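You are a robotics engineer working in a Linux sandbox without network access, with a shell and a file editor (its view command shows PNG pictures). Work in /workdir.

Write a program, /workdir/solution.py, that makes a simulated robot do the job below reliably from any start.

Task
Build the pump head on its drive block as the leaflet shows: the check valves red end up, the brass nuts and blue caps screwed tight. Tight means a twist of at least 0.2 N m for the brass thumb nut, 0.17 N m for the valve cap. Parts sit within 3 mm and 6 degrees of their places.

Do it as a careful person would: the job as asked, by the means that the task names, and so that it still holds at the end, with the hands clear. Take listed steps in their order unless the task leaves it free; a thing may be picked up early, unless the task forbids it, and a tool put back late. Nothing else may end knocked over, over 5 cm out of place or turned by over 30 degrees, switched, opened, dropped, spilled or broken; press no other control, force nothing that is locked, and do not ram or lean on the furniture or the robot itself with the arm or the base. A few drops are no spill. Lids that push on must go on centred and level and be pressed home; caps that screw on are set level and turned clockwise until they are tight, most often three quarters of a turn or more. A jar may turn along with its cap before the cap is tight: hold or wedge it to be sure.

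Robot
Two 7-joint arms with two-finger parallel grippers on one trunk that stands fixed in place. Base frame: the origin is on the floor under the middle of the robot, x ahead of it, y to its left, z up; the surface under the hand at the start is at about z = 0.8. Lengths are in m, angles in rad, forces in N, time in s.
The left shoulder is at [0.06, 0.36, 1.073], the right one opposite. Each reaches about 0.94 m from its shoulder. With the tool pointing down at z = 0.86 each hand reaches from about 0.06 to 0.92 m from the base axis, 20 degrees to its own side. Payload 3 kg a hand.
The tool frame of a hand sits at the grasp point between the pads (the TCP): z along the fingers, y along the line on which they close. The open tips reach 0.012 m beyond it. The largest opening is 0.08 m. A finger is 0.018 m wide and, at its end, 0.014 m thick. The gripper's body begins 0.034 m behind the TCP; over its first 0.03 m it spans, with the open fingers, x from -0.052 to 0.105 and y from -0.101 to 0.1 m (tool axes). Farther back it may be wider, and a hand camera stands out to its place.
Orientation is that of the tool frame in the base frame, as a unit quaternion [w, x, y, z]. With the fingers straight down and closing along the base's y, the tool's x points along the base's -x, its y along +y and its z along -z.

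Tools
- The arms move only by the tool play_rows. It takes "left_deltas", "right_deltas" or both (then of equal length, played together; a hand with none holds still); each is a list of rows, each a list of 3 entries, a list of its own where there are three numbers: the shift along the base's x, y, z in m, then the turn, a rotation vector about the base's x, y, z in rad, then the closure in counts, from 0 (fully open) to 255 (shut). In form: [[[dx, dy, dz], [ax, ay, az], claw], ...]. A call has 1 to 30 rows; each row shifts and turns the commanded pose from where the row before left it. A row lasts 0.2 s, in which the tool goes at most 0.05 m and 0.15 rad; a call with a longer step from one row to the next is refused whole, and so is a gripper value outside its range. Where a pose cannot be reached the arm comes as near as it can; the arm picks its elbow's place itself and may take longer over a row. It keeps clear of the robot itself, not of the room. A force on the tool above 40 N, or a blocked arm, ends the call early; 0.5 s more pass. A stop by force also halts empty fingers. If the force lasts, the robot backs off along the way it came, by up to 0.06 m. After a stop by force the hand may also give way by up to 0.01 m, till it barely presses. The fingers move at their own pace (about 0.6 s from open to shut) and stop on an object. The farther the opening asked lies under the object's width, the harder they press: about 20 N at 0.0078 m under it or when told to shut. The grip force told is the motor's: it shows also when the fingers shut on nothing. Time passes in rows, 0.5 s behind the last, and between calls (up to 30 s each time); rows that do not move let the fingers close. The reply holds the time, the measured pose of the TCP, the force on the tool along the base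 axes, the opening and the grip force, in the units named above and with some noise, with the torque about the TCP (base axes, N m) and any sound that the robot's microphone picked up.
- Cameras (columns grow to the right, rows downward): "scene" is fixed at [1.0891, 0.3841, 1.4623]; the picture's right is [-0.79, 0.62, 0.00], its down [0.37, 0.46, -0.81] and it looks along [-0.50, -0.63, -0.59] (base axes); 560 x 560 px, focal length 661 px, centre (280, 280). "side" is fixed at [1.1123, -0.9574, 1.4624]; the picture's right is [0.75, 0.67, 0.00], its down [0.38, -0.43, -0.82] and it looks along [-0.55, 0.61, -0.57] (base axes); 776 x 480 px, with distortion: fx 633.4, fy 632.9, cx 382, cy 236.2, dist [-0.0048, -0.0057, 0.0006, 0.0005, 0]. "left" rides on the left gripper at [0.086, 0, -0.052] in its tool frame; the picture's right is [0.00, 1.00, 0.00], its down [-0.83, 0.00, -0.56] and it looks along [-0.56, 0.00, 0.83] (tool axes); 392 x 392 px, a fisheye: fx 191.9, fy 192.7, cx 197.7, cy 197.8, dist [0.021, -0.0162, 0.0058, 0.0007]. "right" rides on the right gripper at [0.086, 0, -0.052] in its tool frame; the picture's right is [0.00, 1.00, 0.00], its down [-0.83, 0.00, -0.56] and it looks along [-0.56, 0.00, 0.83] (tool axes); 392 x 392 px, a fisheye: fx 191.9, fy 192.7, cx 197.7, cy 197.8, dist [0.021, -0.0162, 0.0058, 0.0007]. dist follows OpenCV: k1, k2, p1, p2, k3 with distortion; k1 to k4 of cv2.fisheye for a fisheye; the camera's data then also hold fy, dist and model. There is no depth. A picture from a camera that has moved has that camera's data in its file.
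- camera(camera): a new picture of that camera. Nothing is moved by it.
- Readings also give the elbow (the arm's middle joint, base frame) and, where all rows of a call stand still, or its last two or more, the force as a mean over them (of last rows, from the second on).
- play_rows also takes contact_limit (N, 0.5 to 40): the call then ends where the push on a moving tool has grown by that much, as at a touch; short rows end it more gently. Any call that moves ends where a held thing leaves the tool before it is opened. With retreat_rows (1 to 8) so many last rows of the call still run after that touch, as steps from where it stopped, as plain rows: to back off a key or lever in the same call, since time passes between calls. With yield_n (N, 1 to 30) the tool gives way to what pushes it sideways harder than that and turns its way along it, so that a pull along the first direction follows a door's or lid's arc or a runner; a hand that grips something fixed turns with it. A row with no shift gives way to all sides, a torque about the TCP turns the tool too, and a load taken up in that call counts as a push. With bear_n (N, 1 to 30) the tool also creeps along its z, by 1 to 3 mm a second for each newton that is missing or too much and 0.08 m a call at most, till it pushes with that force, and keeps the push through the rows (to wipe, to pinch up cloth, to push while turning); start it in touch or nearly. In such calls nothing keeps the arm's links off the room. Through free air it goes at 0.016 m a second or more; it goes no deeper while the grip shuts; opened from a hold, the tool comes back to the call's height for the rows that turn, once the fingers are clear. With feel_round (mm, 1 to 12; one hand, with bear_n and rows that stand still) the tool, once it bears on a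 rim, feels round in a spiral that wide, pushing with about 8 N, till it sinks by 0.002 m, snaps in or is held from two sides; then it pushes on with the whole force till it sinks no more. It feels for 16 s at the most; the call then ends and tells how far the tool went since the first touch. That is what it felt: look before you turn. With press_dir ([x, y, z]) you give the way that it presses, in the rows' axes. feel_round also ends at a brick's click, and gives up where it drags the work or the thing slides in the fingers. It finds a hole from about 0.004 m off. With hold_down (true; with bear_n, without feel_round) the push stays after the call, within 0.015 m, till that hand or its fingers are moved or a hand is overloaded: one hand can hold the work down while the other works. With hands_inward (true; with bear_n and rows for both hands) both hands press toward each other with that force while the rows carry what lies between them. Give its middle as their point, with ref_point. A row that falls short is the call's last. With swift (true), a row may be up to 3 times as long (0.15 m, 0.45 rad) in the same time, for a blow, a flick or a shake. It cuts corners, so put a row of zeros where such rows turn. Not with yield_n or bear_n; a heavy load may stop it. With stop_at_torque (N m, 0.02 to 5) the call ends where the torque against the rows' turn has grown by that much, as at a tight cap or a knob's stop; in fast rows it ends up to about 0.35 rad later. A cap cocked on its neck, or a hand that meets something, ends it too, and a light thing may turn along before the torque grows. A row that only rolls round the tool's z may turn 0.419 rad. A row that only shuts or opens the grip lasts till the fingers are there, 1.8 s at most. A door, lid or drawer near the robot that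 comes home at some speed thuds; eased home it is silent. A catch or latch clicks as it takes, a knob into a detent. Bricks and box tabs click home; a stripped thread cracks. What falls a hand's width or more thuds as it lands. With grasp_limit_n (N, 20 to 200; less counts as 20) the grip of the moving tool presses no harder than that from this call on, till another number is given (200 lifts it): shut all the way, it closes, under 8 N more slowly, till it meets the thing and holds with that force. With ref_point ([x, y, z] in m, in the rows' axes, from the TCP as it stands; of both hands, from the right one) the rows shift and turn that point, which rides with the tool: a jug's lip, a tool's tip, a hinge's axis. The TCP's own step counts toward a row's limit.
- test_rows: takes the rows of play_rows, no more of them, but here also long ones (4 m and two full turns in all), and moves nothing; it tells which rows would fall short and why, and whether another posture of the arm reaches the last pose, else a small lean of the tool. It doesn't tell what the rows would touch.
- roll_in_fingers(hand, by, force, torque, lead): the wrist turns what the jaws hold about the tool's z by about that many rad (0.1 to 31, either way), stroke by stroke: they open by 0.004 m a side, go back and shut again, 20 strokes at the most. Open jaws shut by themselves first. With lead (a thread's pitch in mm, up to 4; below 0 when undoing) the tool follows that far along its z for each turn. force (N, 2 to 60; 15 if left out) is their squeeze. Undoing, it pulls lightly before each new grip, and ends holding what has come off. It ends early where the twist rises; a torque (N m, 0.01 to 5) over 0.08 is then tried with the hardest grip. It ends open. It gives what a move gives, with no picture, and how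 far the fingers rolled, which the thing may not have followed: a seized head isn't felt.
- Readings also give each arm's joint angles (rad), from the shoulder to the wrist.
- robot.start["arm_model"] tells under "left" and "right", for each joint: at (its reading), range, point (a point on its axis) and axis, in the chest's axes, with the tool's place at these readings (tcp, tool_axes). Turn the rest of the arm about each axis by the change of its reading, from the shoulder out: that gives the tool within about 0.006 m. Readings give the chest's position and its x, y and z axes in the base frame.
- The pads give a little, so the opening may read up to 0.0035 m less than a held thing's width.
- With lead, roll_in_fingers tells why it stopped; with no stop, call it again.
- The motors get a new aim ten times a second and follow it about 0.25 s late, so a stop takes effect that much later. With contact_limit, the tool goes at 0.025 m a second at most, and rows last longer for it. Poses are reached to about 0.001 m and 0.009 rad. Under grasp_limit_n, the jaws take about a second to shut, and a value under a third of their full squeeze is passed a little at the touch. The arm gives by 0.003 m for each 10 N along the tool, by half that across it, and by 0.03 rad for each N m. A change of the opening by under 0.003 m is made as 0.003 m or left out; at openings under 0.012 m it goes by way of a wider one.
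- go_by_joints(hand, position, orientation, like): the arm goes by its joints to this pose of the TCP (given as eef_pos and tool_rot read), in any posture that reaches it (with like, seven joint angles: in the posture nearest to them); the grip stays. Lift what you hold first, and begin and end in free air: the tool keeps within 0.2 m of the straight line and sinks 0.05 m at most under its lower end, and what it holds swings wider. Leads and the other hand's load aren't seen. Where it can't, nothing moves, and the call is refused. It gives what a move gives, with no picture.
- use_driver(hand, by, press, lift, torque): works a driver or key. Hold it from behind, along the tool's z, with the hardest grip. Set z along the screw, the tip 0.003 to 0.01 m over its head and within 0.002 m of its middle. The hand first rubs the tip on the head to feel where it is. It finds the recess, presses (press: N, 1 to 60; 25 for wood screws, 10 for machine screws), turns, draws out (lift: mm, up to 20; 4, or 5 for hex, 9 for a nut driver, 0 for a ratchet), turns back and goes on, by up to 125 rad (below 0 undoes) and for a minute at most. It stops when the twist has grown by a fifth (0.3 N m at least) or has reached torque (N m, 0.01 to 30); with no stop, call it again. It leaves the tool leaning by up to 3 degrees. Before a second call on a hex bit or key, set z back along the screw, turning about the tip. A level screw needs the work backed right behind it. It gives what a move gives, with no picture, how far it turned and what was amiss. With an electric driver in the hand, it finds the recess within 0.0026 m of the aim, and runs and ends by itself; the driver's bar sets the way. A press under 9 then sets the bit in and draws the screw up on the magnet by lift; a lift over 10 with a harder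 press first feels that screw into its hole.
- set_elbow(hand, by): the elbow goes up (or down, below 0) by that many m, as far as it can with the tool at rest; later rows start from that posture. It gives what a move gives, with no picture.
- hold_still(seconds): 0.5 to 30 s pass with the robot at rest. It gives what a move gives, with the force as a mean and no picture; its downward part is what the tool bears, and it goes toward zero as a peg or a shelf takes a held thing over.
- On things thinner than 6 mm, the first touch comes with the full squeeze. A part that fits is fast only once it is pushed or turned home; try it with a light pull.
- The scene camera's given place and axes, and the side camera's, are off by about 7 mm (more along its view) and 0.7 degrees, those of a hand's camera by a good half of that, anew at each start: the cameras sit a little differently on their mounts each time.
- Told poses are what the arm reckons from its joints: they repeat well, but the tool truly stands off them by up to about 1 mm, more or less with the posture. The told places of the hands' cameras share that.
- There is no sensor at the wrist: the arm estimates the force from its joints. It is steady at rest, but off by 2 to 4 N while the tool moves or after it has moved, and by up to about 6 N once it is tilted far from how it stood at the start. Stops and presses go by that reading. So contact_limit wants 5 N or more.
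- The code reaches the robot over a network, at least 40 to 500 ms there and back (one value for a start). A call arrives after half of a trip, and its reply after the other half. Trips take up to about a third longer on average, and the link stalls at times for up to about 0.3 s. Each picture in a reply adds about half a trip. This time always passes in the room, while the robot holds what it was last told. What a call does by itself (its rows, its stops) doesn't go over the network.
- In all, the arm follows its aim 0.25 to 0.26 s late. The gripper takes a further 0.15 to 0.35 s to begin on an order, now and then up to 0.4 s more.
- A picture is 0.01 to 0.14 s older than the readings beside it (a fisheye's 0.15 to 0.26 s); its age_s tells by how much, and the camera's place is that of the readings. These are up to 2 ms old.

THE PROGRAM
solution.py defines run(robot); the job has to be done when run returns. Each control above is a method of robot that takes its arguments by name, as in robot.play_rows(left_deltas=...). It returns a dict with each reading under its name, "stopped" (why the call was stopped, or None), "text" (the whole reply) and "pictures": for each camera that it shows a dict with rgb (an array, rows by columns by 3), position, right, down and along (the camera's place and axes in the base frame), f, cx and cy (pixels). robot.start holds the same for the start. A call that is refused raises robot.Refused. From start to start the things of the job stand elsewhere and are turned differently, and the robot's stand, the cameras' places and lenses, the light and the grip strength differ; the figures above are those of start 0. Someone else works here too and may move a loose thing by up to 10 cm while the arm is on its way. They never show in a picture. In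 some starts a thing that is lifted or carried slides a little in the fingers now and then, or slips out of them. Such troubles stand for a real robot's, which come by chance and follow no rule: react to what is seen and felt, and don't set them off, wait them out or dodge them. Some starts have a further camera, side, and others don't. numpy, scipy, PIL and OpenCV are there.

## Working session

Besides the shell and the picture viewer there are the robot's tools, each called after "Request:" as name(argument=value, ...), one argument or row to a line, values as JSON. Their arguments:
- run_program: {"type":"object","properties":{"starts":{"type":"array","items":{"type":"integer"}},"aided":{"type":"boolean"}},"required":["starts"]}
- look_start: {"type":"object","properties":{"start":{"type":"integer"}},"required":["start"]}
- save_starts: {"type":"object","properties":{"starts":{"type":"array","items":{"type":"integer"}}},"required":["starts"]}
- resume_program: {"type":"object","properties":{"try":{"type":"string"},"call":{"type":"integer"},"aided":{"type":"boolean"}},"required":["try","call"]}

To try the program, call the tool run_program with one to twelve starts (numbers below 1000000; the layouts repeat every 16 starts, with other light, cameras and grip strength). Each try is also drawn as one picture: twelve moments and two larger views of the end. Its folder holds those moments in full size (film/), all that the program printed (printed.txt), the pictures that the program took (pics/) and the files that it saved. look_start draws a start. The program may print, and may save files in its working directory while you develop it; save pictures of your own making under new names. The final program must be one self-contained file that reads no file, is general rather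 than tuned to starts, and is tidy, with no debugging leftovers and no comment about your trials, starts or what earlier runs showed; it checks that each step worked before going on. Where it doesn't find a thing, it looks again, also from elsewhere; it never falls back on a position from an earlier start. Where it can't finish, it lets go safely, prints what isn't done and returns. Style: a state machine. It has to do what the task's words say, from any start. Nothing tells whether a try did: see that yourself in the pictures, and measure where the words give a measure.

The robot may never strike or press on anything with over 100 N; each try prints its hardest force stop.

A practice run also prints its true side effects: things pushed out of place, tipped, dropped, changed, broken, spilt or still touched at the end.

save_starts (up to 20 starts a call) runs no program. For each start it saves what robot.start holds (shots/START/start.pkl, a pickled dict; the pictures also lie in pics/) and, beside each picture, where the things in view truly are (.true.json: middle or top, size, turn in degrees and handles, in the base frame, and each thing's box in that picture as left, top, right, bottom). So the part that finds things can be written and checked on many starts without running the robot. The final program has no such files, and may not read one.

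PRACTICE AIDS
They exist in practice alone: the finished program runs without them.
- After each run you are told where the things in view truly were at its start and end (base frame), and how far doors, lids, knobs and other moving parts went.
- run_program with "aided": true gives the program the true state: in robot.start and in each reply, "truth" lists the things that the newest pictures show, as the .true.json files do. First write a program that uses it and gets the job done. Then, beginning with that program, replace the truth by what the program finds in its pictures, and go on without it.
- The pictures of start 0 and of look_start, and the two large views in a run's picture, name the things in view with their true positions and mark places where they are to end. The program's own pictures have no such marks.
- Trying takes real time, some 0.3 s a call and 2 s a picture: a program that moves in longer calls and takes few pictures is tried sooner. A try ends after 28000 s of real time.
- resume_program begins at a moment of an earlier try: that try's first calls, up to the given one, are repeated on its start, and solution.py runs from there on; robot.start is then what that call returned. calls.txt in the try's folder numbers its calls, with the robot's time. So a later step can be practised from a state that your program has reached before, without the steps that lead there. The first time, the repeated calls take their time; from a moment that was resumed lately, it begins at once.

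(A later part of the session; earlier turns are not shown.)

```bash
cd /workdir; cat src/35_scene.py src/40_arm.py
```

```text
# ---------------------------------------------------------------------------- what is known

STOCK = {PISTON_HOLDER: 1, VALVE_HOLDER: 1, PLATE: 1, HEAD: 1, CAP: 2, NUT: 2, LINK: 1, SEAL: 2,
         VALVE: 2, PISTON: 2}
POCKETS = {PISTON: (PISTON_HOLDER, (-0.075, -0.03, 0.03, 0.075)),
           VALVE: (VALVE_HOLDER, (-0.02, 0.02))}
POCKET_FLOOR = 0.006
FLAT_ON_BENCH = np.array([0.01, 0.01, 0.00001, 0.0001, 0.0001, 0.2])
CLOSE_UP = np.array([0.003, 0.003, 0.0005, 0.002, 0.002, 0.05])
SEEN = 0.42  # the rating from which a thing counts as seen
NOTHING = np.zeros((0, 3))


def overlap(a, b):
    """Whether the middle of one thing lies over the other."""
    return any(box_gap(apply(inverse(two.pose), np.append(one.middle[:2], two.middle[2])),
                       two.shape.low, two.shape.high) < 0.004 for one, two in ((a, b), (b, a)))


def around(point, distance):
    return point[:2] - distance, point[:2] + distance


def find_leaflet(views, area):
    finds = ranked(Find(support(thing, best_views(thing, views, [])), thing)
                   for _, thing in spot(LEAFLET, Chart(views, *area), 5, reach=10))
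    note("leaflet", finds)
    if not finds or finds[0].merit < 0.55:
        raise Trouble("the leaflet is not to be seen")
    return finds[0].thing


class Scene:
    """The things that have been found, with their poses."""

    def __init__(self):
        self.things = []

    def all_of(self, shape):
        return [thing for thing in self.things if thing.shape is shape]

    @property
    def block(self):
        return self.all_of(BLOCK)[0]

    @property
    def leaflet(self):
        return self.all_of(LEAFLET)[0]

    def missing(self):
        return [shape for shape in STOCK if len(self.all_of(shape)) < STOCK[shape]]

    def others(self, *things):
        return [thing for thing in self.things if thing not in things]

    def cloud(self, *but):
        return np.vstack([NOTHING] + [thing.cloud() for thing in self.others(*but)])

    def move(self, thing, pose):
        """Notes a new pose.  The fitted parts go along with the block."""
        for part in self.things:
            if part.fitted and thing.shape is BLOCK:
                part.pose = pose @ inverse(thing.pose) @ part.pose
        thing.pose = pose

    def measure(self, thing, views, spread=CLOSE_UP):
        """Refines a thing's pose.  Tells whether the views show it there."""
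        shifts = [0 * UP] + [0.004 * way for way in heading(np.arange(6)) if spread[0] > 0.002]
        merit, found = ranked(try_guess(thing.shape, nudged(thing.pose, shift), views, self.others(thing), spread, 5.0)
                              for shift in shifts)[0]
        note("measure", thing, found, merit, views)
        if merit > SEEN:
            self.move(thing, levelled(found, thing.pose))
        return merit > SEEN

    def calibrate(self, block, views):
        """Corrects the cameras' mounts on the block.  Tells whether the views then agree."""
        before = {view.mount: view.mount.error for view in views}
        trial = Thing(BLOCK, upright(*block.pose[:2, 3], BENCH, yaw_of(block.pose)))
        for reach in (9, 4):
            fit([trial], views, FLAT_ON_BENCH, reach, self.others(block), calibrate=True)
        merit = rating(trial, views, self.others(block))
        note("calibrate", merit, trial, views)
        if merit > SEEN:
            self.move(block, trial.pose)
        else:
            for mount, error in before.items():
                mount.correct(error - mount.error)
        return merit > SEEN

    def find_landmarks(self, views):
        """Finds the block and the leaflet, and roughly calibrates the cameras."""
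        self.things = []
        finds = ranked(spot(BLOCK, Chart(views, *WORK_AREA), 3, reach=8))
        block = next((thing for _, thing in finds if self.calibrate(thing, views)), None)
        if block is None:
            raise Trouble("the drive block is not to be seen")
        self.things = [block, find_leaflet(views, WORK_AREA)]

    def follow_block(self, views):
        """Finds the block again, near where it was."""
        block = self.block
        finds = ranked(spot(BLOCK, Chart(views, *around(block.middle, 0.25)), 3, reach=6))
        note("block", finds)
        if finds and finds[0].merit > SEEN:
            pose = finds[0].thing.pose
            self.move(block, pose @ upright(0, 0, 0, math.pi * (pose[:3, 0] @ block.pose[:3, 0] < 0)))

    def check_stock(self, views, area, held=None):
        """Follows the block if it has been moved, and forgets loose things that are gone."""
        for thing in self.others(held, self.leaflet):
            within = (area[0] < thing.middle[:2]).all() and (thing.middle[:2] < area[1]).all()
            if thing.fitted or not within or not best_views(thing, views, self.things):
                continue
            if self.measure(thing, views):
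                continue
            if thing.shape is BLOCK:
                self.follow_block(views)
            else:
                self.things.remove(thing)

    def in_pockets(self, shape, views):
        holder, pockets = POCKETS.get(shape, (None, ()))
        for thing, x in itertools.product(self.all_of(holder), pockets):
            guess = thing.pose @ frame((x, 0, POCKET_FLOOR))
            merit, found = try_guess(shape, guess, views, self.things, CLOSE_UP)
            yield Find(merit, Thing(shape, levelled(found, guess)))

    def take_stock(self, views, area):
        """Looks in the views for what is missing, the larger things first."""
        chart = Chart(views, *area, [self.block, self.leaflet])
        for shape in self.missing():
            finds = [find for find in spot(shape, chart, STOCK[shape] + 5)
                     if not any(overlap(find.thing, thing) for thing in self.things)]
            finds = ranked([*finds, *self.in_pockets(shape, views)])
            note("stock", shape, finds)
            for merit, found in finds:
                known = self.all_of(shape)
                if merit > SEEN and len(known) < STOCK[shape] and not any(
                        overlap(found, thing) for thing in known):
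                    self.things.append(found)

# ---------------------------------------------------------------------------- the arms

FULL_OPENING = 0.08
UPPER_ARM, FOREARM, ELBOW_SET = 0.3266, 0.3928, 0.0825
WRIST_BACK, WRIST_ASIDE = 0.207, 0.088
LINK_RADIUS, ELBOW_RADIUS = 0.058, 0.088
HAND_BOXES = [(np.array(low), np.array(high)) for low, high in (
    ((-0.023, -0.102, -0.055), (0.023, 0.102, -0.034)),  # palm
    ((-0.032, -0.102, -0.155), (0.032, 0.102, -0.055)),  # body
    ((-0.053, -0.019, -0.083), (-0.03, 0.019, -0.045)),  # box at the back
    ((0.068, -0.016, -0.083), (0.106, 0.016, -0.046)),  # camera
    ((0.03, -0.008, -0.1), (0.07, 0.008, -0.068)))]  # camera stalk
CARRY_HEIGHT = BENCH + 0.06
HIGH = BENCH + 0.34
STIFFNESS = 3300  # N for each m that the arm gives along the tool


def pose_of(stance):
    """The tool's pose for a stance: x, y, z, the heading of its camera side, lean and roll.

    The fingers lean toward the camera side, about the line on which they close.
    """
    pose = frame(stance[:3])
    pose[:3, :3] = Rotation.from_euler("ZYX", stance[3:] * [1, -1, 1] + [0, 0, math.pi]).as_matrix()
    return pose


def stance_of(pose):
    yaw, pitch, roll = Rotation.from_matrix(pose[:3, :3]).as_euler("ZYX")
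    return np.append(pose[:3, 3], [yaw, -pitch, wrap(roll - math.pi)])


def stance_at(point, yaw, lean=0.0, roll=0.0):
    return np.append(point, [yaw, lean, roll])


def stance_with_eye(eye, yaw, lean):
    return stance_at(eye - apply(pose_of(stance_at((0, 0, 0), yaw, lean)), CAMERA_AT), yaw, lean)


def raised(stance, by):
    return stance + [0, 0, by, 0, 0, 0]


def backed(stance, by):
    """The stance drawn back along the fingers."""
    return np.append(apply(pose_of(stance), (0, 0, -by)), stance[3:])


def between(a, b, shift=0.04, turn=0.14):
    """Evenly spaced stances from just after a up to b."""
    yaw, lean, roll = np.abs(b - a)[3:]
    count = max(1, math.ceil(norm(b[:3] - a[:3]) / shift), math.ceil(math.hypot(yaw + roll, lean) / turn))
    return [a + (b - a) * (i + 1) / count for i in range(count)]


def box_gap(points, low, high):
    beyond = np.maximum(low - points, points - high)
    return norm(np.maximum(beyond, 0)) + np.minimum(beyond.max(-1), 0)


def line_gap(points, a, b):
    along = np.clip((points - a) @ (b - a) / ((b - a) @ (b - a)), 0, 1)
    return norm(points - a - along[:, None] * (b - a))


class Arm:
    """One arm: its reach, its room to move, its moves, its grip and its camera."""

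    def __init__(self, robot, side, readings):
        self.robot, self.side, self.readings = robot, side, readings
        model = robot.start["arm_model"][side]
        self.shoulder = np.add(robot.start["chest position"], model["point"][0])
        self.outward = math.copysign(1, self.shoulder[1])
        sign = math.copysign(1, np.dot(model["axis"][6], model["tool_axes"][2]))
        self.roll_range = sorted(sign * limit for limit in model["range"][6])
        self.mount = Mount()
        self.aim = self.pose
        self.claw = 0
        self.held, self.hold = None, None

    # Readings

    def reading(self, name):
        return self.readings[f"{self.side}_{name}"]

    @property
    def pose(self):
        turn = Rotation.from_quat(np.roll(self.reading("tool_rot"), -1))
        return frame(self.reading("eef_pos"), turn.as_rotvec())

    @property
    def stance(self):
        return stance_of(self.aim)

    @property
    def opening(self):
        return self.reading("grip_width")

    @property
    def grips(self):
        """Whether the fingers press on something between them."""
        return self.opening > 0.004 and self.reading("gripper_force") > 5

    @property
    def push(self):
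        """The force with which the tool bears down."""
        return self.reading("force")[2]

    def call(self, control, **arguments):
        reply = getattr(self.robot, control)(**arguments)
        self.readings.update(reply)
        if self.held:
            self.held.pose = self.pose @ self.hold
        return reply

    def look(self):
        picture = self.call("camera", camera=self.side)["pictures"][self.side]
        return View(picture, self.mount, self.pose, self.opening)

    def viewpoint(self, target, cloud, yaw, lean, slant, distance, yaw_cost=0.5):
        """The clear stance nearest to a wish: to see `target` from so far, at such a slant."""
        grid = grid_of(yaw + np.arange(-12, 12) * math.tau / 24, {lean, -0.25, 0.0, 0.3, 0.6},
                       {slant, -0.6, -0.3, 0.0, 0.3, 0.6, 0.9}, distance * np.array([1, 1.2, 1.5, 1.9, 2.4]))
        off_centre = grid[:, 2] + grid[:, 1] - CAMERA_SLANT
        grid = grid[(off_centre > -0.68) & (off_centre < 0.35)]
        cost = np.abs(grid - [yaw, lean, slant, distance]) @ [yaw_cost, 1.0, 1.0, 1.5 / distance]
        for yaw, lean, slant, distance in grid[np.argsort(cost)]:
            eye = target + distance * (math.sin(slant) * heading(yaw) + math.cos(slant) * UP)
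            if norm(eye - self.shoulder) < 1.0:
                stance = stance_with_eye(eye, yaw, lean)
                if self.can_take(stance, cloud, 0.085):
                    return stance
        return None

    # Reach and room

    def posture(self, pose):
        """Wrist, elbow, stretch to spare and the wrist's angle to spare, with the elbow up."""
        axis = pose[:3, 2]
        hub = pose[:3, 3] - WRIST_BACK * axis
        inward = back = unit(self.shoulder - hub)
        for _ in range(3):
            aside = back + 0.6 * inward
            aside = unit(aside - (aside @ axis) * axis)
            wrist = hub + WRIST_ASIDE * aside
            span = math.dist(wrist, self.shoulder)
            ahead = (wrist - self.shoulder) / span
            above = unit(UP - ahead[2] * ahead)
            out = (span ** 2 + UPPER_ARM ** 2 - FOREARM ** 2) / (2 * span)
            elbow = self.shoulder + out * ahead + math.sqrt(max(UPPER_ARM ** 2 - out ** 2, 0)) * above
            back = unit(elbow + ELBOW_SET * above - wrist)
        low, high = self.roll_range
        roll = math.atan2(-aside @ pose[:3, 1], aside @ pose[:3, 0])
        bend = math.atan2(back @ aside, -back @ axis)
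        return (wrist, elbow, min(UPPER_ARM + FOREARM - span, span - 0.24),
                min((high - low) / 2 - abs(wrap(roll - (high + low) / 2)), bend + 0.3))

    def easy_yaw(self, point):
        """The heading of the camera side with which the wrist is in the middle of its range."""
        return bearing(point, self.shoulder) - sum(self.roll_range) / 2

    def turn_to(self, yaw):
        """How far the upright tool has to turn to a heading, the way round that the wrist allows."""
        easy = self.easy_yaw(self.stance[:3])
        return wrap(yaw - easy) - wrap(self.stance[3] - easy)

    def spare_reach(self, stance):
        """How much farther the arm could stretch here; below 0 where it can't take the stance."""
        _, _, stretch, angle = self.posture(pose_of(stance))
        return stretch if angle > 0.12 else -1.0

    def room(self, stance, cloud, opening, load=True):
        """The least gap from the arm (and its load) to a cloud of points, and to the bench."""
        pose = pose_of(stance)
        low, high = np.array(HAND_BOXES + finger_boxes(opening)).transpose(1, 0, 2)
        floor = pose[2, 3] + np.minimum(low * pose[2, :3], high * pose[2, :3]).sum(1).min() - BENCH
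        local = (cloud - pose[:3, 3]) @ pose[:3, :3]
        local = local[box_gap(local, low.min(0), high.max(0)) < (0.07 if self.held else 0.02)]
        gaps = [box_gap(local[:, None], low, high).min(initial=0.02)]
        if self.held and load:
            shape, inside = self.held.shape, apply(inverse(self.hold), local)
            gaps.append(box_gap(inside, shape.low, shape.high).min(initial=0.03) - 0.01)
        wrist, elbow, _, _ = self.posture(pose)
        tall = cloud[cloud[:, 2] > min(wrist[2], pose[2, 3] - 0.15 * pose[2, 2]) - 0.1]
        cheek = wrist - self.outward * 0.09 * unit(np.cross(pose[:3, 2], wrist - pose[:3, 3]))
        for a, b in ((apply(pose, (0, 0, -0.15)), apply(pose, (0, 0, -0.24))),
                     (wrist, cheek), (cheek, elbow), ((wrist + elbow) / 2, elbow)):
            gaps.append(line_gap(tall, a, b).min(initial=1.0) - LINK_RADIUS)
        across = 0.05 * unit(np.cross(UP, elbow - self.shoulder))
        for a, b in ((elbow - across, elbow + across), (self.shoulder + 0.12 * UP, elbow)):
            gaps.append(line_gap(tall, a, b).min(initial=1.0) - ELBOW_RADIUS)
        return min(gaps), floor

    def can_take(self, stance, cloud, over_bench=0.012):
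        if self.spare_reach(stance) < 0.004:
            return False
        gap, floor = self.room(stance, cloud, self.opening)
        return gap > 0.012 and floor > over_bench

    def holding(self, part, hold, width):
        """A stand-in for this arm with a part in its fingers, to plan with."""
        arm = copy.copy(self)
        arm.readings = {**self.readings, f"{self.side}_grip_width": width}
        arm.held, arm.hold = part, hold
        return arm

    def lowest_point(self, stance):
        """The height of the finger tips, or of the load's underside."""
        tips = stance[2] - 0.015
        if not self.held:
            return tips
        return min(tips, apply(pose_of(stance) @ self.hold, self.held.shape.cloud)[:, 2].min())

    # Moves

    def rows(self, stances):
        poses = [self.aim] + [pose_of(stance) for stance in stances]
        return {f"{self.side}_deltas": [
            [(b[:3, 3] - a[:3, 3]).tolist(), turn_between(a, b).tolist(), self.claw]
            for a, b in zip(poses, poses[1:])]}

    def play(self, stances, **options):
        """Plays rows through the stances.  Returns why the robot stopped early, or None."""
        for first in range(0, len(stances), 30):
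            batch = stances[first:first + 30]
            reply = self.call("play_rows", **self.rows(batch), **options)
            if reply["stopped"] or "out of reach" in reply["text"]:
                self.aim = self.pose
                return reply["stopped"] or "out of reach"
            self.aim = pose_of(batch[-1])
        return None

    def glide(self, stances):
        """Goes through stances in free air, and comes to rest at the last."""
        for _ in range(3):
            stop = self.play(stances + stances[-1:] * 2)
            if stop:
                raise Trouble(f"the {self.side} arm did not get through ({stop})")
            if norm(self.pose[:3, 3] - stances[-1][:3]) < 0.002:
                return
            self.aim = self.pose
            stances = self.line_to(stances[-1])
        raise Trouble(f"the {self.side} arm fell short")

    def line_to(self, goal, step=0.02):
        start = self.stance
        return between(start, np.append(goal[:3], start[3:] + wrap(goal[3:] - start[3:])), step)

    def lifted(self, stance, height):
        """The stance raised to carry its load over the bench, and on to a height if in reach."""
        stance = raised(stance, max(0.0, CARRY_HEIGHT - self.lowest_point(stance)))
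        while stance[2] < height and self.spare_reach(raised(stance, 0.01)) > 0.002:
            stance = raised(stance, 0.01)
        return stance

    def routes(self, start, goal):
        """Ways to a goal, the plainest first: up, across (perhaps by a further point) and down."""
        turn = wrap(goal[3] - start[3])
        middle = (start[:2] + goal[:2]) / 2
        inward = unit(self.shoulder[:2] - middle)
        detours = [middle + inward * a + inward[::-1] * [b, -b] for a, b in (
            (0, 0), (0.1, 0), (-0.1, 0), (0.1, 0.15), (0.1, -0.15), (-0.15, 0.15), (-0.15, -0.15))]
        for height in BENCH + np.array([0, 0.1, 0.13, 0.16, 0.2, 0.25, 0.3, 0.35, 0.4]):
            ends = [(self.lifted(start, height), self.lifted(end, height), end) for end in (
                goal + [0, 0, 0, start[3] + by - goal[3], 0, 0]
                for by in (turn, turn - math.copysign(math.tau, turn)))]
            yield from ends
            if height > BENCH + 0.15:
                for (first, last, end), detour, share in itertools.product(ends, detours, (1, 0, 0.5)):
                    turned = (first + share * (last - first))[3:]
                    yield first, np.concatenate([detour, [height], turned]), last, end

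    def clear_ways(self, start, goal, cloud, most=None):
        """The routes to a goal that are within reach and clear of the cloud, row by row."""
        for first, *further, end in itertools.islice(self.routes(start, goal), most):
            legs = zip([first] + further, further)
            across = [first] + [s for a, b in legs for s in between(a, b, 0.02, 0.1)]
            upward = between(start, first, 0.02)[1:] + between(across[-1], end, 0.02)
            if (all(self.spare_reach(s) > 0.001 for s in across + upward)
                    and all(min(self.room(s, cloud, self.opening)) > 0.01 for s in across)
                    and all(self.room(s, cloud, self.opening, False)[0] > 0 for s in upward)):
                corners, way = [start, first] + further + [end], []
                for a, b in zip(corners, corners[1:]):
                    if norm(b - a) > 1e-4:
                        way += between(a, b, 0.04 if norm((b - a)[:2]) > 1e-4 else 0.025) + [b]
                yield way or [end]

    def try_travel(self, goal, cloud):
        """Goes to a stance by a clear way.  Tells whether there was one."""
        for way in itertools.islice(self.clear_ways(self.stance, goal, cloud), 12):
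            if "every row is in reach" in self.robot.test_rows(**self.rows(thinned(np.array(way), 30)))["text"]:
                self.glide(way)
                sag = self.posture(self.pose)[1][2] - self.reading("elbow")[2]
                if sag > 0.04:
                    self.call("set_elbow", hand=self.side, by=float(sag))
                return True
        return False

    def travel(self, goal, cloud):
        if not self.try_travel(goal, cloud):
            raise Trouble(f"the {self.side} arm has no clear way")

    def settle(self, goal):
        """Trims the pose in free air.  The arm ignores tiny steps, so each goes by a small hop."""
        target = pose_of(goal)
        self.play(self.line_to(goal))
        for _ in range(3):
            miss, twist = self.pose[:3, 3] - goal[:3], turn_between(target, self.pose)
            if norm(miss * [1, 1, 0.4]) < 0.0005 and norm(twist * [0.5, 0.5, 1]) < 0.004:
                return
            self.aim = nudged(target, 0.7 * miss, 0.7 * twist)
            self.play([goal + [0, 0, 0.003, 0.02, 0, 0], goal])

    def feel_toward(self, goal, step=0.004, limit=7):
        """Goes straight to a stance close by, till it touches.  Returns how far it fell short."""
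        short = norm(self.pose[:3, 3] - goal[:3])
        for attempt in range(4):
            stop = self.play(self.line_to(goal, step), contact_limit=limit)
            before, short = short, norm(self.pose[:3, 3] - goal[:3])
            if not stop or short < 0.0015 or (attempt and short > before - 0.001):
                break
            step = 0.002
        return short

    def feel_round(self):
        """Bears down lightly and feels for the hole under the load."""
        stop = self.play([self.stance] * 3, bear_n=8, press_dir=[0, 0, -1], feel_round=3)
        self.aim = self.pose if stop else nudged(self.pose, -UP * max(0.0, self.push) / STIFFNESS)

    def press(self, force):
        """Goes down step by step till it bears with about that force."""
        for _ in range(10):
            missing = min(force - self.push, 12)
            if missing < 2.5:
                return
            if self.play([raised(self.stance, -missing / STIFFNESS)]):
                break
        raise Trouble(f"the {self.side} hand could not press as it should")

    def rise(self, by):
        self.glide(between(self.stance, raised(self.stance, by), 0.015))

    def roll_by(self, angle, lift=0.0, step=0.35, **options):
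        """Turns the upright tool on the spot.  Tells whether a twist stopped it."""
        stop = self.play(between(self.stance, self.stance + [0, 0, lift, angle, 0, 0], turn=step), **options)
        if stop and not options:
            raise Trouble(f"the {self.side} wrist did not get round ({stop})")
        return bool(stop) and "torque" in stop

    def roll_to(self, goal):
        """Turns the empty hand on the spot and then shifts it a little, to a stance."""
        if norm(self.pose[:3, 3] - self.aim[:3, 3]) > 0.0015:
            self.aim = self.pose
        self.roll_by(self.turn_to(goal[3]))
        self.play(self.line_to(goal, 0.01))

    def open_to(self, opening):
        self.claw = int(np.clip(round(255 * (1 - opening / FULL_OPENING)), 0, 255))
        self.play([self.stance])

    def open_wide(self, cloud):
        """Opens the fingers all the way, at a height where they have the room."""
        if self.claw:
            by = next((by for by in np.arange(0, 0.2, 0.01)
                       if self.room(raised(self.stance, by), cloud, FULL_OPENING)[0] > 0.005), 0.2)
            if by:
                self.rise(by)
            self.open_to(FULL_OPENING)

    def release(self, opening):
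        self.held = None
        self.open_to(opening)
```

```bash
cd /workdir; cat src/50_plan.py; sed -n 1,330p src/60_job.py
```

```text
# ---------------------------------------------------------------------------- planning

# How each kind of part is gripped and fitted, in the leaflet's order.  `width` lies between the
# pads and `grip` is the height of the grasp point over the part's foot.  `places` lie along the
# block, on the `base` part.  The foot meets the base at the height `entry`, slides in as far as
# `stop` and ends at `seat`: by itself, along a thread of some `pitch` till it takes a `twist`,
# or under the finger tips, which then stand `tips` apart on its top.
Fitting = namedtuple("Fitting", "shape width grip places base entry stop seat tips pitch twist",
                     defaults=(0, 0, 0))
BORES, STUDS = (-BORE_X, BORE_X), (-STUD_X, STUD_X)
FITTINGS = (
    Fitting(PISTON, 0.0138, 0.037, BORES, BLOCK, 0.05, 0.036, 0.026),
    Fitting(PLATE, 0.032, 0.022, (0,), BLOCK, 0.105, 0.0525, 0.05),
    Fitting(SEAL, 0.0138, 0.0138, BORES, PLATE, 0.092, 0.069, 0.068),
    Fitting(HEAD, 0.032, 0.022, (0,), BLOCK, 0.105, 0.068, 0.068),
    Fitting(NUT, 0.0256, 0.016, STUDS, BLOCK, 0.105, 0.1018, 0.096, 0.016, 0.001, 0.2),
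    Fitting(VALVE, 0.0098, 0.026, BORES, HEAD, 0.11, 0.098, 0.096),
    Fitting(CAP, 0.0226, 0.024, BORES, HEAD, 0.12, 0.1084, 0.104, 0.013, 0.0015, 0.17),
    Fitting(LINK, 0.063, 0.025, (0,), HEAD, 0.13, 0.127, 0.122, 0.055))
LEANS = (0.0, 0.2, -0.2, 0.35, -0.35, 0.48, -0.48, 0.58, -0.58, 0.7, 0.8)
SLANTS = tuple(itertools.product(LEANS, (0.0, 0.12, -0.12, 0.24, -0.24)))
PLUMB, NEAR_PLUMB = ((0.0, 0.0),), ((0.0, 0.0), (0.2, 0.0), (-0.2, 0.0))
ALL_ROUND = np.arange(24) * math.tau / 24
PLAY = 0.017  # how much wider than a part the fingers open
PAD = 0.007  # how far beyond the grasp point the pads take hold
PLUG_WIDTH = 0.013
PINCH_OPENING = 0.05
STROKE = 3.0  # the most that the wrist turns in one go

Grasp = namedtuple("Grasp", "cost arm stance hold width")


def near(cloud, point, distance):
    return cloud[norm(cloud[:, :2] - point[:2]) < distance]


def turns_of(shape):
    """The turns about its axis that leave a part looking the same."""
    return ALL_ROUND if shape.is_round else np.array([0, math.pi])


def over_bench(arm, stance, opening):
    """The stance, raised if the hand would otherwise touch the bench."""
    return raised(stance, max(0.0, 0.0018 - arm.room(stance, np.zeros((0, 3)), opening)[1]))


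def handles(fitting):
    """Where a part can be gripped: the offset along it, the camera side's heading, and the width."""
    shape, width = fitting.shape, fitting.width
    if shape is LINK:
        return ([(0, yaw + math.pi / 2, width) for yaw in turns_of(shape)]
                + [(x, yaw, PLUG_WIDTH) for x in BORES for yaw in ALL_ROUND])
    offsets = {PLATE: (0, 0.008, -0.008, 0.02, -0.02, 0.035, -0.035), HEAD: (0, 0.006, -0.006)}
    return [(x, yaw, width) for x in offsets.get(shape, (0,)) for yaw in turns_of(shape)]


def grasps(arm, part, fitting, cloud, slants=SLANTS, gap=0.003):
    """The clear ways for an arm to grip a part, the plainest first.

    A grasp that is rolled tips the part as the pads close on it.
    """
    easy = arm.easy_yaw(part.middle) - yaw_of(part.pose)
    for cost, x, yaw, width, lean, roll in sorted(
            (max(lean, -1.5 * lean) + 5 * abs(roll) + 15 * abs(x) + 0.08 * abs(wrap(yaw - easy)),
             x, yaw, width, lean, roll)
            for (x, yaw, width), (lean, roll) in itertools.product(handles(fitting), slants)):
        point = apply(part.pose, (x, 0, fitting.grip - PAD))
        stance = backed(stance_at(point, yaw + yaw_of(part.pose), lean, roll), PAD)
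        if arm.spare_reach(stance) < gap or arm.spare_reach(raised(stance, 0.07)) < gap:
            continue
        stance = over_bench(arm, stance, width + PLAY)
        if all(arm.room(raised(stance, by), cloud, width + PLAY, False)[0] > gap for by in (0, 0.02, 0.04, 0.06)):
            level = nudged(pose_of(stance), turn=-roll * pose_of(stance)[:3, 0],
                           about=apply(pose_of(stance), (0, 0, PAD)))
            yield Grasp(cost, arm, stance, inverse(level) @ part.pose, width)


def placings(arm, shape, hold, pose, cloud, opening, rise, yaw, gap=0.002):
    """The turns about its axis in which a held part can be put at a pose, those near `yaw` first."""
    stances = {turn: stance_of(pose @ upright(0, 0, 0, turn) @ inverse(hold)) for turn in turns_of(shape)}
    for turn in sorted(stances, key=lambda t: abs(wrap(stances[t][3] - yaw))):
        way = [raised(stances[turn], by) for by in (0, rise / 3, rise)]
        if (all(arm.spare_reach(stance) > gap for stance in way)
                and all(arm.room(stance, cloud, opening, False)[0] > gap for stance in way)):
            yield turn


def side_gap(shape, pose, cloud):
    """The room around a shape that stands on the bench."""
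    return box_gap(apply(inverse(pose), cloud) * [1, 1, 0], shape.low, shape.high).min(initial=1.0)


def free_spots(shape, start, builder, cloud):
    """Poses on the bench with room for a part, in the builder's reach, the nearest first."""
    spots = grid_of(np.arange(0.44, 0.84, 0.02), np.arange(-0.6, 0.61, 0.02), [BENCH])
    away = norm((spots - builder.shoulder)[:, :2])
    spots = spots[(away > 0.42) & (away < 0.77)]
    gaps = KDTree(cloud[:, :2]).query(spots[:, :2])[0]
    cost = norm(spots - start[:3, 3]) + 2 * np.maximum(0.07 - gaps, 0)
    turns = (0,) if shape.is_round else np.array([0, 1, -1, 2, -2, 3]) * math.pi / 6
    for spot, gap in zip(spots[np.argsort(cost)], gaps[np.argsort(cost)]):
        for turn in turns if gap > 0.04 else ():
            pose = upright(*spot, yaw_of(start) + turn)
            if side_gap(shape, pose, near(cloud, spot, 0.15)) > 0.025:
                yield pose


def clear_sector(arm, stance, sink, cloud, opening):
    """The headings between which the hand can turn on the spot while it sinks by so much."""
    def clear(yaw):
        turned = stance_at(stance[:3], yaw)
        return all(arm.spare_reach(s) > 0.001 and arm.room(s, cloud, opening, False)[0] > 0.0015
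                   for s in (turned, raised(turned, -sink)))

    low, high = ([stance[3], *itertools.takewhile(clear, stance[3] + sign * ALL_ROUND[1:])][-1]
                 for sign in BOTH)
    easy = stance[3] + wrap(arm.easy_yaw(stance[:3]) - stance[3])
    middle = min(max(easy, low + STROKE / 2), high - STROKE / 2)
    return max(low, middle - STROKE / 2), min(high, middle + STROKE / 2)


def touching(arm, point):
    """The least leaning stance in which the shut finger tips touch a point from above."""
    outward = bearing(arm.shoulder, point)
    for lean in np.arange(0.3, 0.91, 0.05):
        stance = stance_at(point - 0.002 * heading(outward) + 0.015 * UP, outward, lean)
        if min(arm.spare_reach(raised(stance, by)) for by in (-0.004, 0.06)) > 0.002:
            return stance
    return None


def drag_way(arm, part, cloud):
    """The stances that draw a bar toward the arm by its top, so that nothing is in the way."""
    top = apply(part.pose, (0, 0, part.shape.solids[0].high[2]))
    inward = bearing(top, arm.shoulder)
    for length, beyond, turn in grid_of((0.09, 0.07, 0.05), (0.008, 0), (0, 0.3, -0.3, 0.6, -0.6)):
        shifts = np.linspace(0, length, 10)[:, None] * heading(inward + turn)
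        way = [touching(arm, top - beyond * heading(inward) + shift) for shift in shifts]
        if all(stance is not None and arm.room(stance, cloud, 0.0)[0] > 0.004
               and side_gap(part.shape, nudged(part.pose, shift), cloud) > 0.012
               for stance, shift in zip(way, shifts)):
            return way
    raise Trouble(f"the {part.shape.name} cannot be drawn nearer")


def leaflet_track(home, offset):
    """The leaflet's pose when slid outward by so much: square to the bench, along its near edge."""
    share = min(1.0, offset / 0.2)
    askew = wrap(2 * yaw_of(home) - math.pi) / 2
    return nudged(home, (-0.05 * share, math.copysign(offset, home[1, 3]), 0), -share * askew * UP)


def leaflet_way(arm, leaflet, home, offset, cloud):
    """The stances in which a hand that pinches the leaflet's inner edge slides it to an offset."""
    sheet = LEAFLET.solids[0]
    inner = -math.copysign(1, home[1, 0] * home[1, 3])
    offsets = np.linspace(abs(leaflet.pose[1, 3] - home[1, 3]), offset, 21)
    poses = [leaflet.pose] + [leaflet_track(home, by) for by in offsets[1:]]
    for slant, up, flip in grid_of((0.35, 0.5, 0.15), (-0.02, 0.01, -0.05, 0.04, 0.07), (1, -1)):
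        fingers, closing = np.array([-inner * math.cos(slant), -math.sin(slant), 0]), flip * inner * UP
        pinch = frame((inner * (sheet.high[0] - 0.008), up, sheet.low[2] / 2))
        pinch[:3, :3] = np.column_stack([np.cross(closing, fingers), closing, fingers])
        way = [stance_of(pose @ sheet.place @ pinch) for pose in poses]
        if all(arm.spare_reach(stance) > 0.004 and min(arm.room(stance, cloud, PINCH_OPENING)) > 0.012
               for stance in way + [backed(way[0], 0.05), backed(way[-1], 0.05)]):
            return way
    raise Trouble("the leaflet cannot be slid along")

# ---------------------------------------------------------------------------- the job

ON_BLOCK = np.array([0.0006, 0.0006, 0.0004, 0.001, 0.001, 0.007])
SEATED = np.array([0.001, 0.001, 0.003, 0.002, 0.002, 0.01])
IN_HAND = np.array([0.0002, 0.0006, 0.0002, 0.002, 0.004, 0.003])
SLID = np.array([0.004, 0.0006, 0.004, 0.004, 0.1, 0.004])
OVERHEAD = 0.13
ASIDE = 0.4  # how far the leaflet is slid out of the way
TIPS = 0.012  # how far the finger tips reach beyond the grasp point
MOST_TRIES, MOST_TWISTS = 14, 4

# Places of the left camera over the bench (mirrored for the right one), high up and lower down.
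HIGH_LOOKS = ((0.45, 0.5, math.pi), (0.45, 0.15, math.pi), (0.72, 0.15, -1.57), (0.72, 0.5, -1.57))
LOW_LOOKS = ((0.48, 0.1), (0.66, 0.1), (0.85, 0.1), (0.85, 0.33), (0.66, 0.33), (0.48, 0.33),
             (0.52, 0.56), (0.78, 0.56))
# Looks at the block: heading against the way out from the shoulder, lean, slant and distance.
BLOCK_LOOKS = ((-1.57, 0, 0.55, 0.17), (3.14, 0, 0.55, 0.17), (3.14, 0.4, 0, 0.17),
               (3.14, -0.3, 0.8, 0.2), (1.57, 0, 0, 0.14), (1.57, 0, 0.55, 0.17))


def find_slide(shape, hold, views):
    """The pose between the pads that best explains the views of a part that may have slid."""
    finds = []
    for x, z, turn in grid_of((-0.004, 0, 0.004), (0, 0.004), (-0.2, 0, 0.2)):
        thing = Thing(shape, nudged(hold, (x, 0, z), (0, turn, 0), PAD * UP))
        fit([thing], views, SLID)
        finds.append(Find(support(thing, views), thing))
    return ranked(finds)[0]


class Job:
    """The state machine.  Each state is a method that returns the next state."""

    def __init__(self, robot):
        self.robot = robot
        readings = dict(robot.start)
        self.arms = [Arm(robot, side, readings) for side in ("left", "right")]
        self.arm = self.builder = None
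        self.scene = Scene()
        self.survey_views = []
        self.steps = [(fitting, x) for fitting in FITTINGS for x in fitting.places]
        self.fitting = self.x = self.part = self.grasp = self.spot = self.turn = None
        self.lost_at = self.leaflet_home = None
        self.tries = self.twists = 0

    def run(self):
        state = self.survey
        while state:
            try:
                state = state()
            except (Trouble, self.robot.Refused) as trouble:
                print(f"{state.__name__}: {trouble}")
                self.tries += 1
                state = self.recover
            if state and self.tries > MOST_TRIES:
                state = self.finish

    # Where things belong

    def base(self):
        return self.scene.all_of(self.fitting.base)[0]

    def place_at(self, height, turn=0.0):
        """The pose of the present part over its place, with its foot so high on the block."""
        base = self.base().pose
        x, y, _ = apply(base, (self.x, 0, 0))
        return upright(x, y, self.scene.block.pose[2, 3] + height, yaw_of(base) + turn)

    def holding_at(self, pose):
        return stance_of(pose @ inverse(self.arm.hold))

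    def foot_height(self):
        return self.part.pose[2, 3] - self.scene.block.pose[2, 3]

    def obstacles(self):
        return self.scene.cloud(*(arm.held for arm in self.arms))

    # Looking

    def nearest_arm(self, point):
        return min(self.arms, key=lambda arm: norm(arm.shoulder - point))

    def use(self, arm):
        """Makes this the working arm, with the other one out of its way."""
        if self.arm not in (arm, None):
            self.park(self.arm)
        self.arm = arm

    def park(self, arm):
        side = math.copysign(0.55, arm.shoulder[1])
        arm.travel(stance_at((0.46, side, HIGH + 0.04), math.pi), self.obstacles())

    def look_at(self, target, yaw=None, lean=0.3, slant=0.0, distance=0.24):
        """A view of a point, from as near to the wish as the arm can get; none if it can't."""
        arm, cloud = self.arm, self.obstacles()
        wish = (arm.stance[3], lean, slant, distance, 0.1) if yaw is None else (yaw, lean, slant, distance)
        stance = arm.viewpoint(target, cloud, *wish)
        return [arm.look()] if stance is not None and arm.try_travel(stance, cloud) else []

    def views_about(self, stance):
        """Views from both sides of a stance and then from the stance itself, where the arm ends."""
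        arm, cloud = self.arm, self.obstacles()
        while min(arm.room(stance, cloud, arm.opening)) < 0.011 and stance[2] < HIGH:
            stance = raised(stance, 0.005)
        ahead, aside = heading(stance[3] + np.array([0, math.pi / 2]))
        views = []
        for a, b, c in ((-0.06, 0.04, 0), (-0.06, -0.04, 0), (-0.06, 0, 0.02), (0, 0.06, 0),
                        (0, -0.06, 0), (0.04, 0.04, 0), (0.04, -0.04, 0), (0, 0, 0.05)):
            other = np.append(stance[:3] + a * ahead + b * aside + c * UP, stance[3:])
            if len(views) < 2 and arm.can_take(other, cloud) and arm.try_travel(other, cloud):
                views.append(self.look())
        arm.travel(stance, cloud)
        return views + [self.look()]

    def look(self):
        """A view from where the arm stands, in which any load has to sit as it did."""
        view = self.arm.look()
        if self.arm.held:
            self.check_hold(view)
        return view

    def check_hold(self, view):
        """Makes sure that the part still sits in the fingers as it did, and returns its hold."""
        arm = self.arm
        if abs(arm.opening - self.grasp.width) > 0.0035:
            raise Trouble(f"the {self.part.shape.name} is not in the fingers")
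        views = [view.in_hand()]
        kept = Thing(self.part.shape, arm.hold)
        fit([kept], views, IN_HAND, reach=3)
        note("hold", kept, views)
        merit, slid = find_slide(self.part.shape, arm.hold, views)
        note("slide", merit, slid, kept, views)
        moved = norm(apply(slid.pose, slid.shape.cloud) - kept.cloud()).max()
        if merit > support(kept, views) + 0.12 and moved > 0.0015:
            arm.hold = slid.pose
            raise Trouble(f"the {self.part.shape.name} has slid in the fingers")
        return kept.pose

    def lose(self, thing):
        print(f"the {thing.shape.name} is not where it was")
        self.lost_at = thing.middle
        self.tries += 1
        return self.search

    # Planning

    def ways_to_fit(self, hold, gap=0.002):
        fitting, builder = self.fitting, self.builder
        return placings(builder, fitting.shape, hold, self.place_at(fitting.stop),
                        self.scene.cloud(self.part), fitting.width + 0.009, OVERHEAD - fitting.stop,
                        builder.easy_yaw(self.scene.block.middle), gap)

    def direct_grasp(self, part, cloud, slants, gap):
        """The plainest grasp from which the builder can fit the part, or None."""
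        for grasp in grasps(self.builder, part, self.fitting, cloud, slants, gap):
            if (grasp.cost < 0.5 and grasp.width == self.fitting.width
                    and next(self.ways_to_fit(grasp.hold), None) is not None):
                return grasp
        return None

    def find_spot(self, arm, start):
        """A pose on the bench where a laden arm can put its part, for the builder to take."""
        shape, cloud = self.fitting.shape, self.scene.cloud(self.part)
        spots = itertools.islice(free_spots(shape, self.part.pose, self.builder, cloud), 400)
        poses = (pose @ upright(0, 0, 0, turn) for pose in spots for turn in itertools.islice(
            placings(arm, shape, arm.hold, pose, cloud, arm.opening + PLAY, 0.07, start[3], 0.008), 1))
        handy = (pose for pose in poses if self.direct_grasp(Thing(shape, pose), cloud, PLUMB, 0.01))
        for pose in itertools.islice(handy, 0, 40, 4):
            if next(arm.clear_ways(start, stance_of(pose @ inverse(arm.hold)), cloud, 12), None):
                return pose
        return None

    # States: finding the things

    def survey(self):
        """Looks over the bench from high up, for the block and the leaflet."""
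        self.arm, self.survey_views = None, []
        for arm in self.arms:
            arm.rise(arm.lifted(arm.stance, HIGH)[2] - arm.stance[2])
            self.park(arm)
        shift = 0.05 * heading(2.4 * self.tries) * bool(self.tries)
        for arm in self.arms:
            self.use(arm)
            side = math.copysign(1, arm.shoulder[1])
            for x, y, yaw in HIGH_LOOKS:
                stance = stance_with_eye(shift + (x, side * y, 0), side * yaw, 0.3)
                if arm.try_travel(raised(stance, HIGH - stance[2]), NOTHING):
                    self.survey_views.append(arm.look())
        self.scene.find_landmarks(self.survey_views)
        return self.calibrate

    def calibrate(self):
        """Looks at the block from all round with each camera."""
        block = self.scene.block
        self.survey_views = []
        for arm in reversed(self.arms):
            self.use(arm)
            top = apply(block.pose, (0, 0, 0.05))
            outward = bearing(arm.shoulder, top)
            views = [view for yaw, *wish in BLOCK_LOOKS for view in self.look_at(top, outward + yaw, *wish)]
            if len(views) < 3 or not self.scene.calibrate(block, views):
                raise Trouble(f"the {arm.side} camera does not agree with the drive block")
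            self.survey_views += views
        self.builder = self.nearest_arm(block.middle)
        return self.sweep

    def sweep(self):
        """Looks over the whole bench from lower down, and takes stock of the parts."""
        views, self.survey_views = self.survey_views, []
        shift = 0.05 * heading(2.4 * self.tries) * bool(self.tries)
        for arm in sorted(self.arms, key=lambda arm: arm is not self.arm):
            self.use(arm)
            arm.open_wide(self.obstacles())
            for x, y in LOW_LOOKS:
                views += self.look_at(shift + (x, math.copysign(y, arm.shoulder[1]), BENCH))
        self.scene.check_stock(views, WORK_AREA)
        self.scene.take_stock(views, WORK_AREA)
        if self.scene.missing() and self.tries < 2:
            self.tries += 1
            return self.sweep
        return self.choose

    def search(self):
        """Looks around the place where something went astray."""
        centre = np.append(self.lost_at[:2], BENCH)
        if not self.arm.held:
            if norm(centre - self.arm.shoulder) > 0.9:
                self.use(self.nearest_arm(centre))
            self.arm.open_wide(self.obstacles())
        views = self.look_at(centre, distance=0.2)
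        for angle in np.arange(4) * math.pi / 2 + 0.8 * self.tries:
            views += self.look_at(centre + 0.08 * heading(angle), distance=0.2)
        self.scene.check_stock(views, around(centre, 0.12), self.arm.held)
        self.scene.take_stock(views, around(centre, 0.2))
        return self.choose

    # States: fetching a part

    def choose(self):
        """Goes on with the present step, or takes up the next."""
        if not self.steps:
            return self.return_leaflet if self.leaflet_offset() > 0.02 else self.finish
        if self.arm.held:
            return self.carry
        if self.part and self.part.fitted:
            return self.inspect
        self.fitting, self.x = self.steps[0]
        if self.loose_parts():
            return self.plan
        print(f"no {self.fitting.shape.name} is known")
        self.tries += 3
        return self.sweep

    def loose_parts(self):
        """The parts of the present kind that are yet to be fitted, the handiest first."""
        loose = [thing for thing in self.scene.all_of(self.fitting.shape) if not thing.fitted]
        return sorted(loose, key=lambda thing: norm(thing.middle - self.scene.block.middle))

    def plan(self):
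        """Finds a grasp from which a part can be fitted, else one to bring it within reach."""
        cloud, self.spot = self.scene.cloud(), None
        for self.part in self.loose_parts():
            self.grasp = self.direct_grasp(self.part, cloud, PLUMB if self.fitting.pitch else NEAR_PLUMB, 0.004)
            if self.grasp:
                return self.approach
        for self.part in self.loose_parts():
            options = [grasp for arm in self.arms
                       for grasp in itertools.islice(grasps(arm, self.part, self.fitting, cloud), 6)]
            for grasp in sorted(options, key=lambda g: g.cost + 0.3 * (g.arm is not self.builder)):
                self.grasp = grasp
                self.spot = self.find_spot(grasp.arm.holding(self.part, grasp.hold, grasp.width), grasp.stance)
                if self.spot is not None:
                    return self.approach
        in_the_way = norm(self.scene.leaflet.middle - self.builder.shoulder) < 0.55
        return self.move_leaflet if in_the_way and self.leaflet_offset() < ASIDE / 2 else self.drag

    def approach(self):
        """Goes over the part and measures it from close by."""
        self.use(self.grasp.arm)
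        self.arm.open_wide(self.obstacles())
        part, before = self.part, self.part.pose
        views = self.views_about(raised(self.grasp.stance, 0.055))
        if not self.scene.measure(part, views):
            return self.lose(part)
        self.grasp = self.grasp._replace(
            stance=stance_of(part.pose @ inverse(before) @ pose_of(self.grasp.stance)))
        return self.pick

    def pick(self):
        """Grips the part and lifts it."""
        arm, part, (_, _, stance, hold, width) = self.arm, self.part, self.grasp
        arm.open_to(width + PLAY)
        arm.glide(arm.line_to(raised(stance, 0.04)))
        if arm.feel_toward(stance, 0.005) > 0.004:
            raise Trouble(f"something is in the way of the {part.shape.name}")
        arm.settle(stance)
        view = arm.look()
        note("between", part, view)
        if support(part, [view], self.scene.things) < 0.2:
            raise Trouble(f"the {part.shape.name} is not between the fingers")
        arm.open_to(0)
        miss = apply(inverse(pose_of(stance)), arm.pose[:3, 3])
        arm.held, arm.hold = part, nudged(hold, -miss * [1, 0, 1])
        arm.rise(0.025)
        arm.hold[1, 3] = self.check_hold(arm.look())[1, 3]
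        return self.carry if self.spot is None else self.set_down

    def set_down(self):
        """Puts the part down on its free spot of the bench."""
        arm, part = self.arm, self.part
        stance = self.holding_at(self.spot)
        arm.travel(raised(stance, 0.015), self.obstacles())
        self.look()
        arm.feel_toward(raised(stance, -0.002), 0.002, 6)
        arm.release(self.grasp.width + PLAY)
        part.pose = upright(*part.pose[:2, 3], BENCH, yaw_of(part.pose))
        arm.rise(0.05)
        self.tries += 1
        return self.plan

    def drag(self):
        """Draws a bar that no hand can grip toward the robot, under the finger tips."""
        part = self.part
        if part.shape not in (PLATE, HEAD):
            raise Trouble(f"no hand can get at the {part.shape.name}")
        self.use(self.nearest_arm(part.middle))
        arm = self.arm
        arm.open_wide(self.obstacles())
        cloud = self.scene.cloud(part)
```

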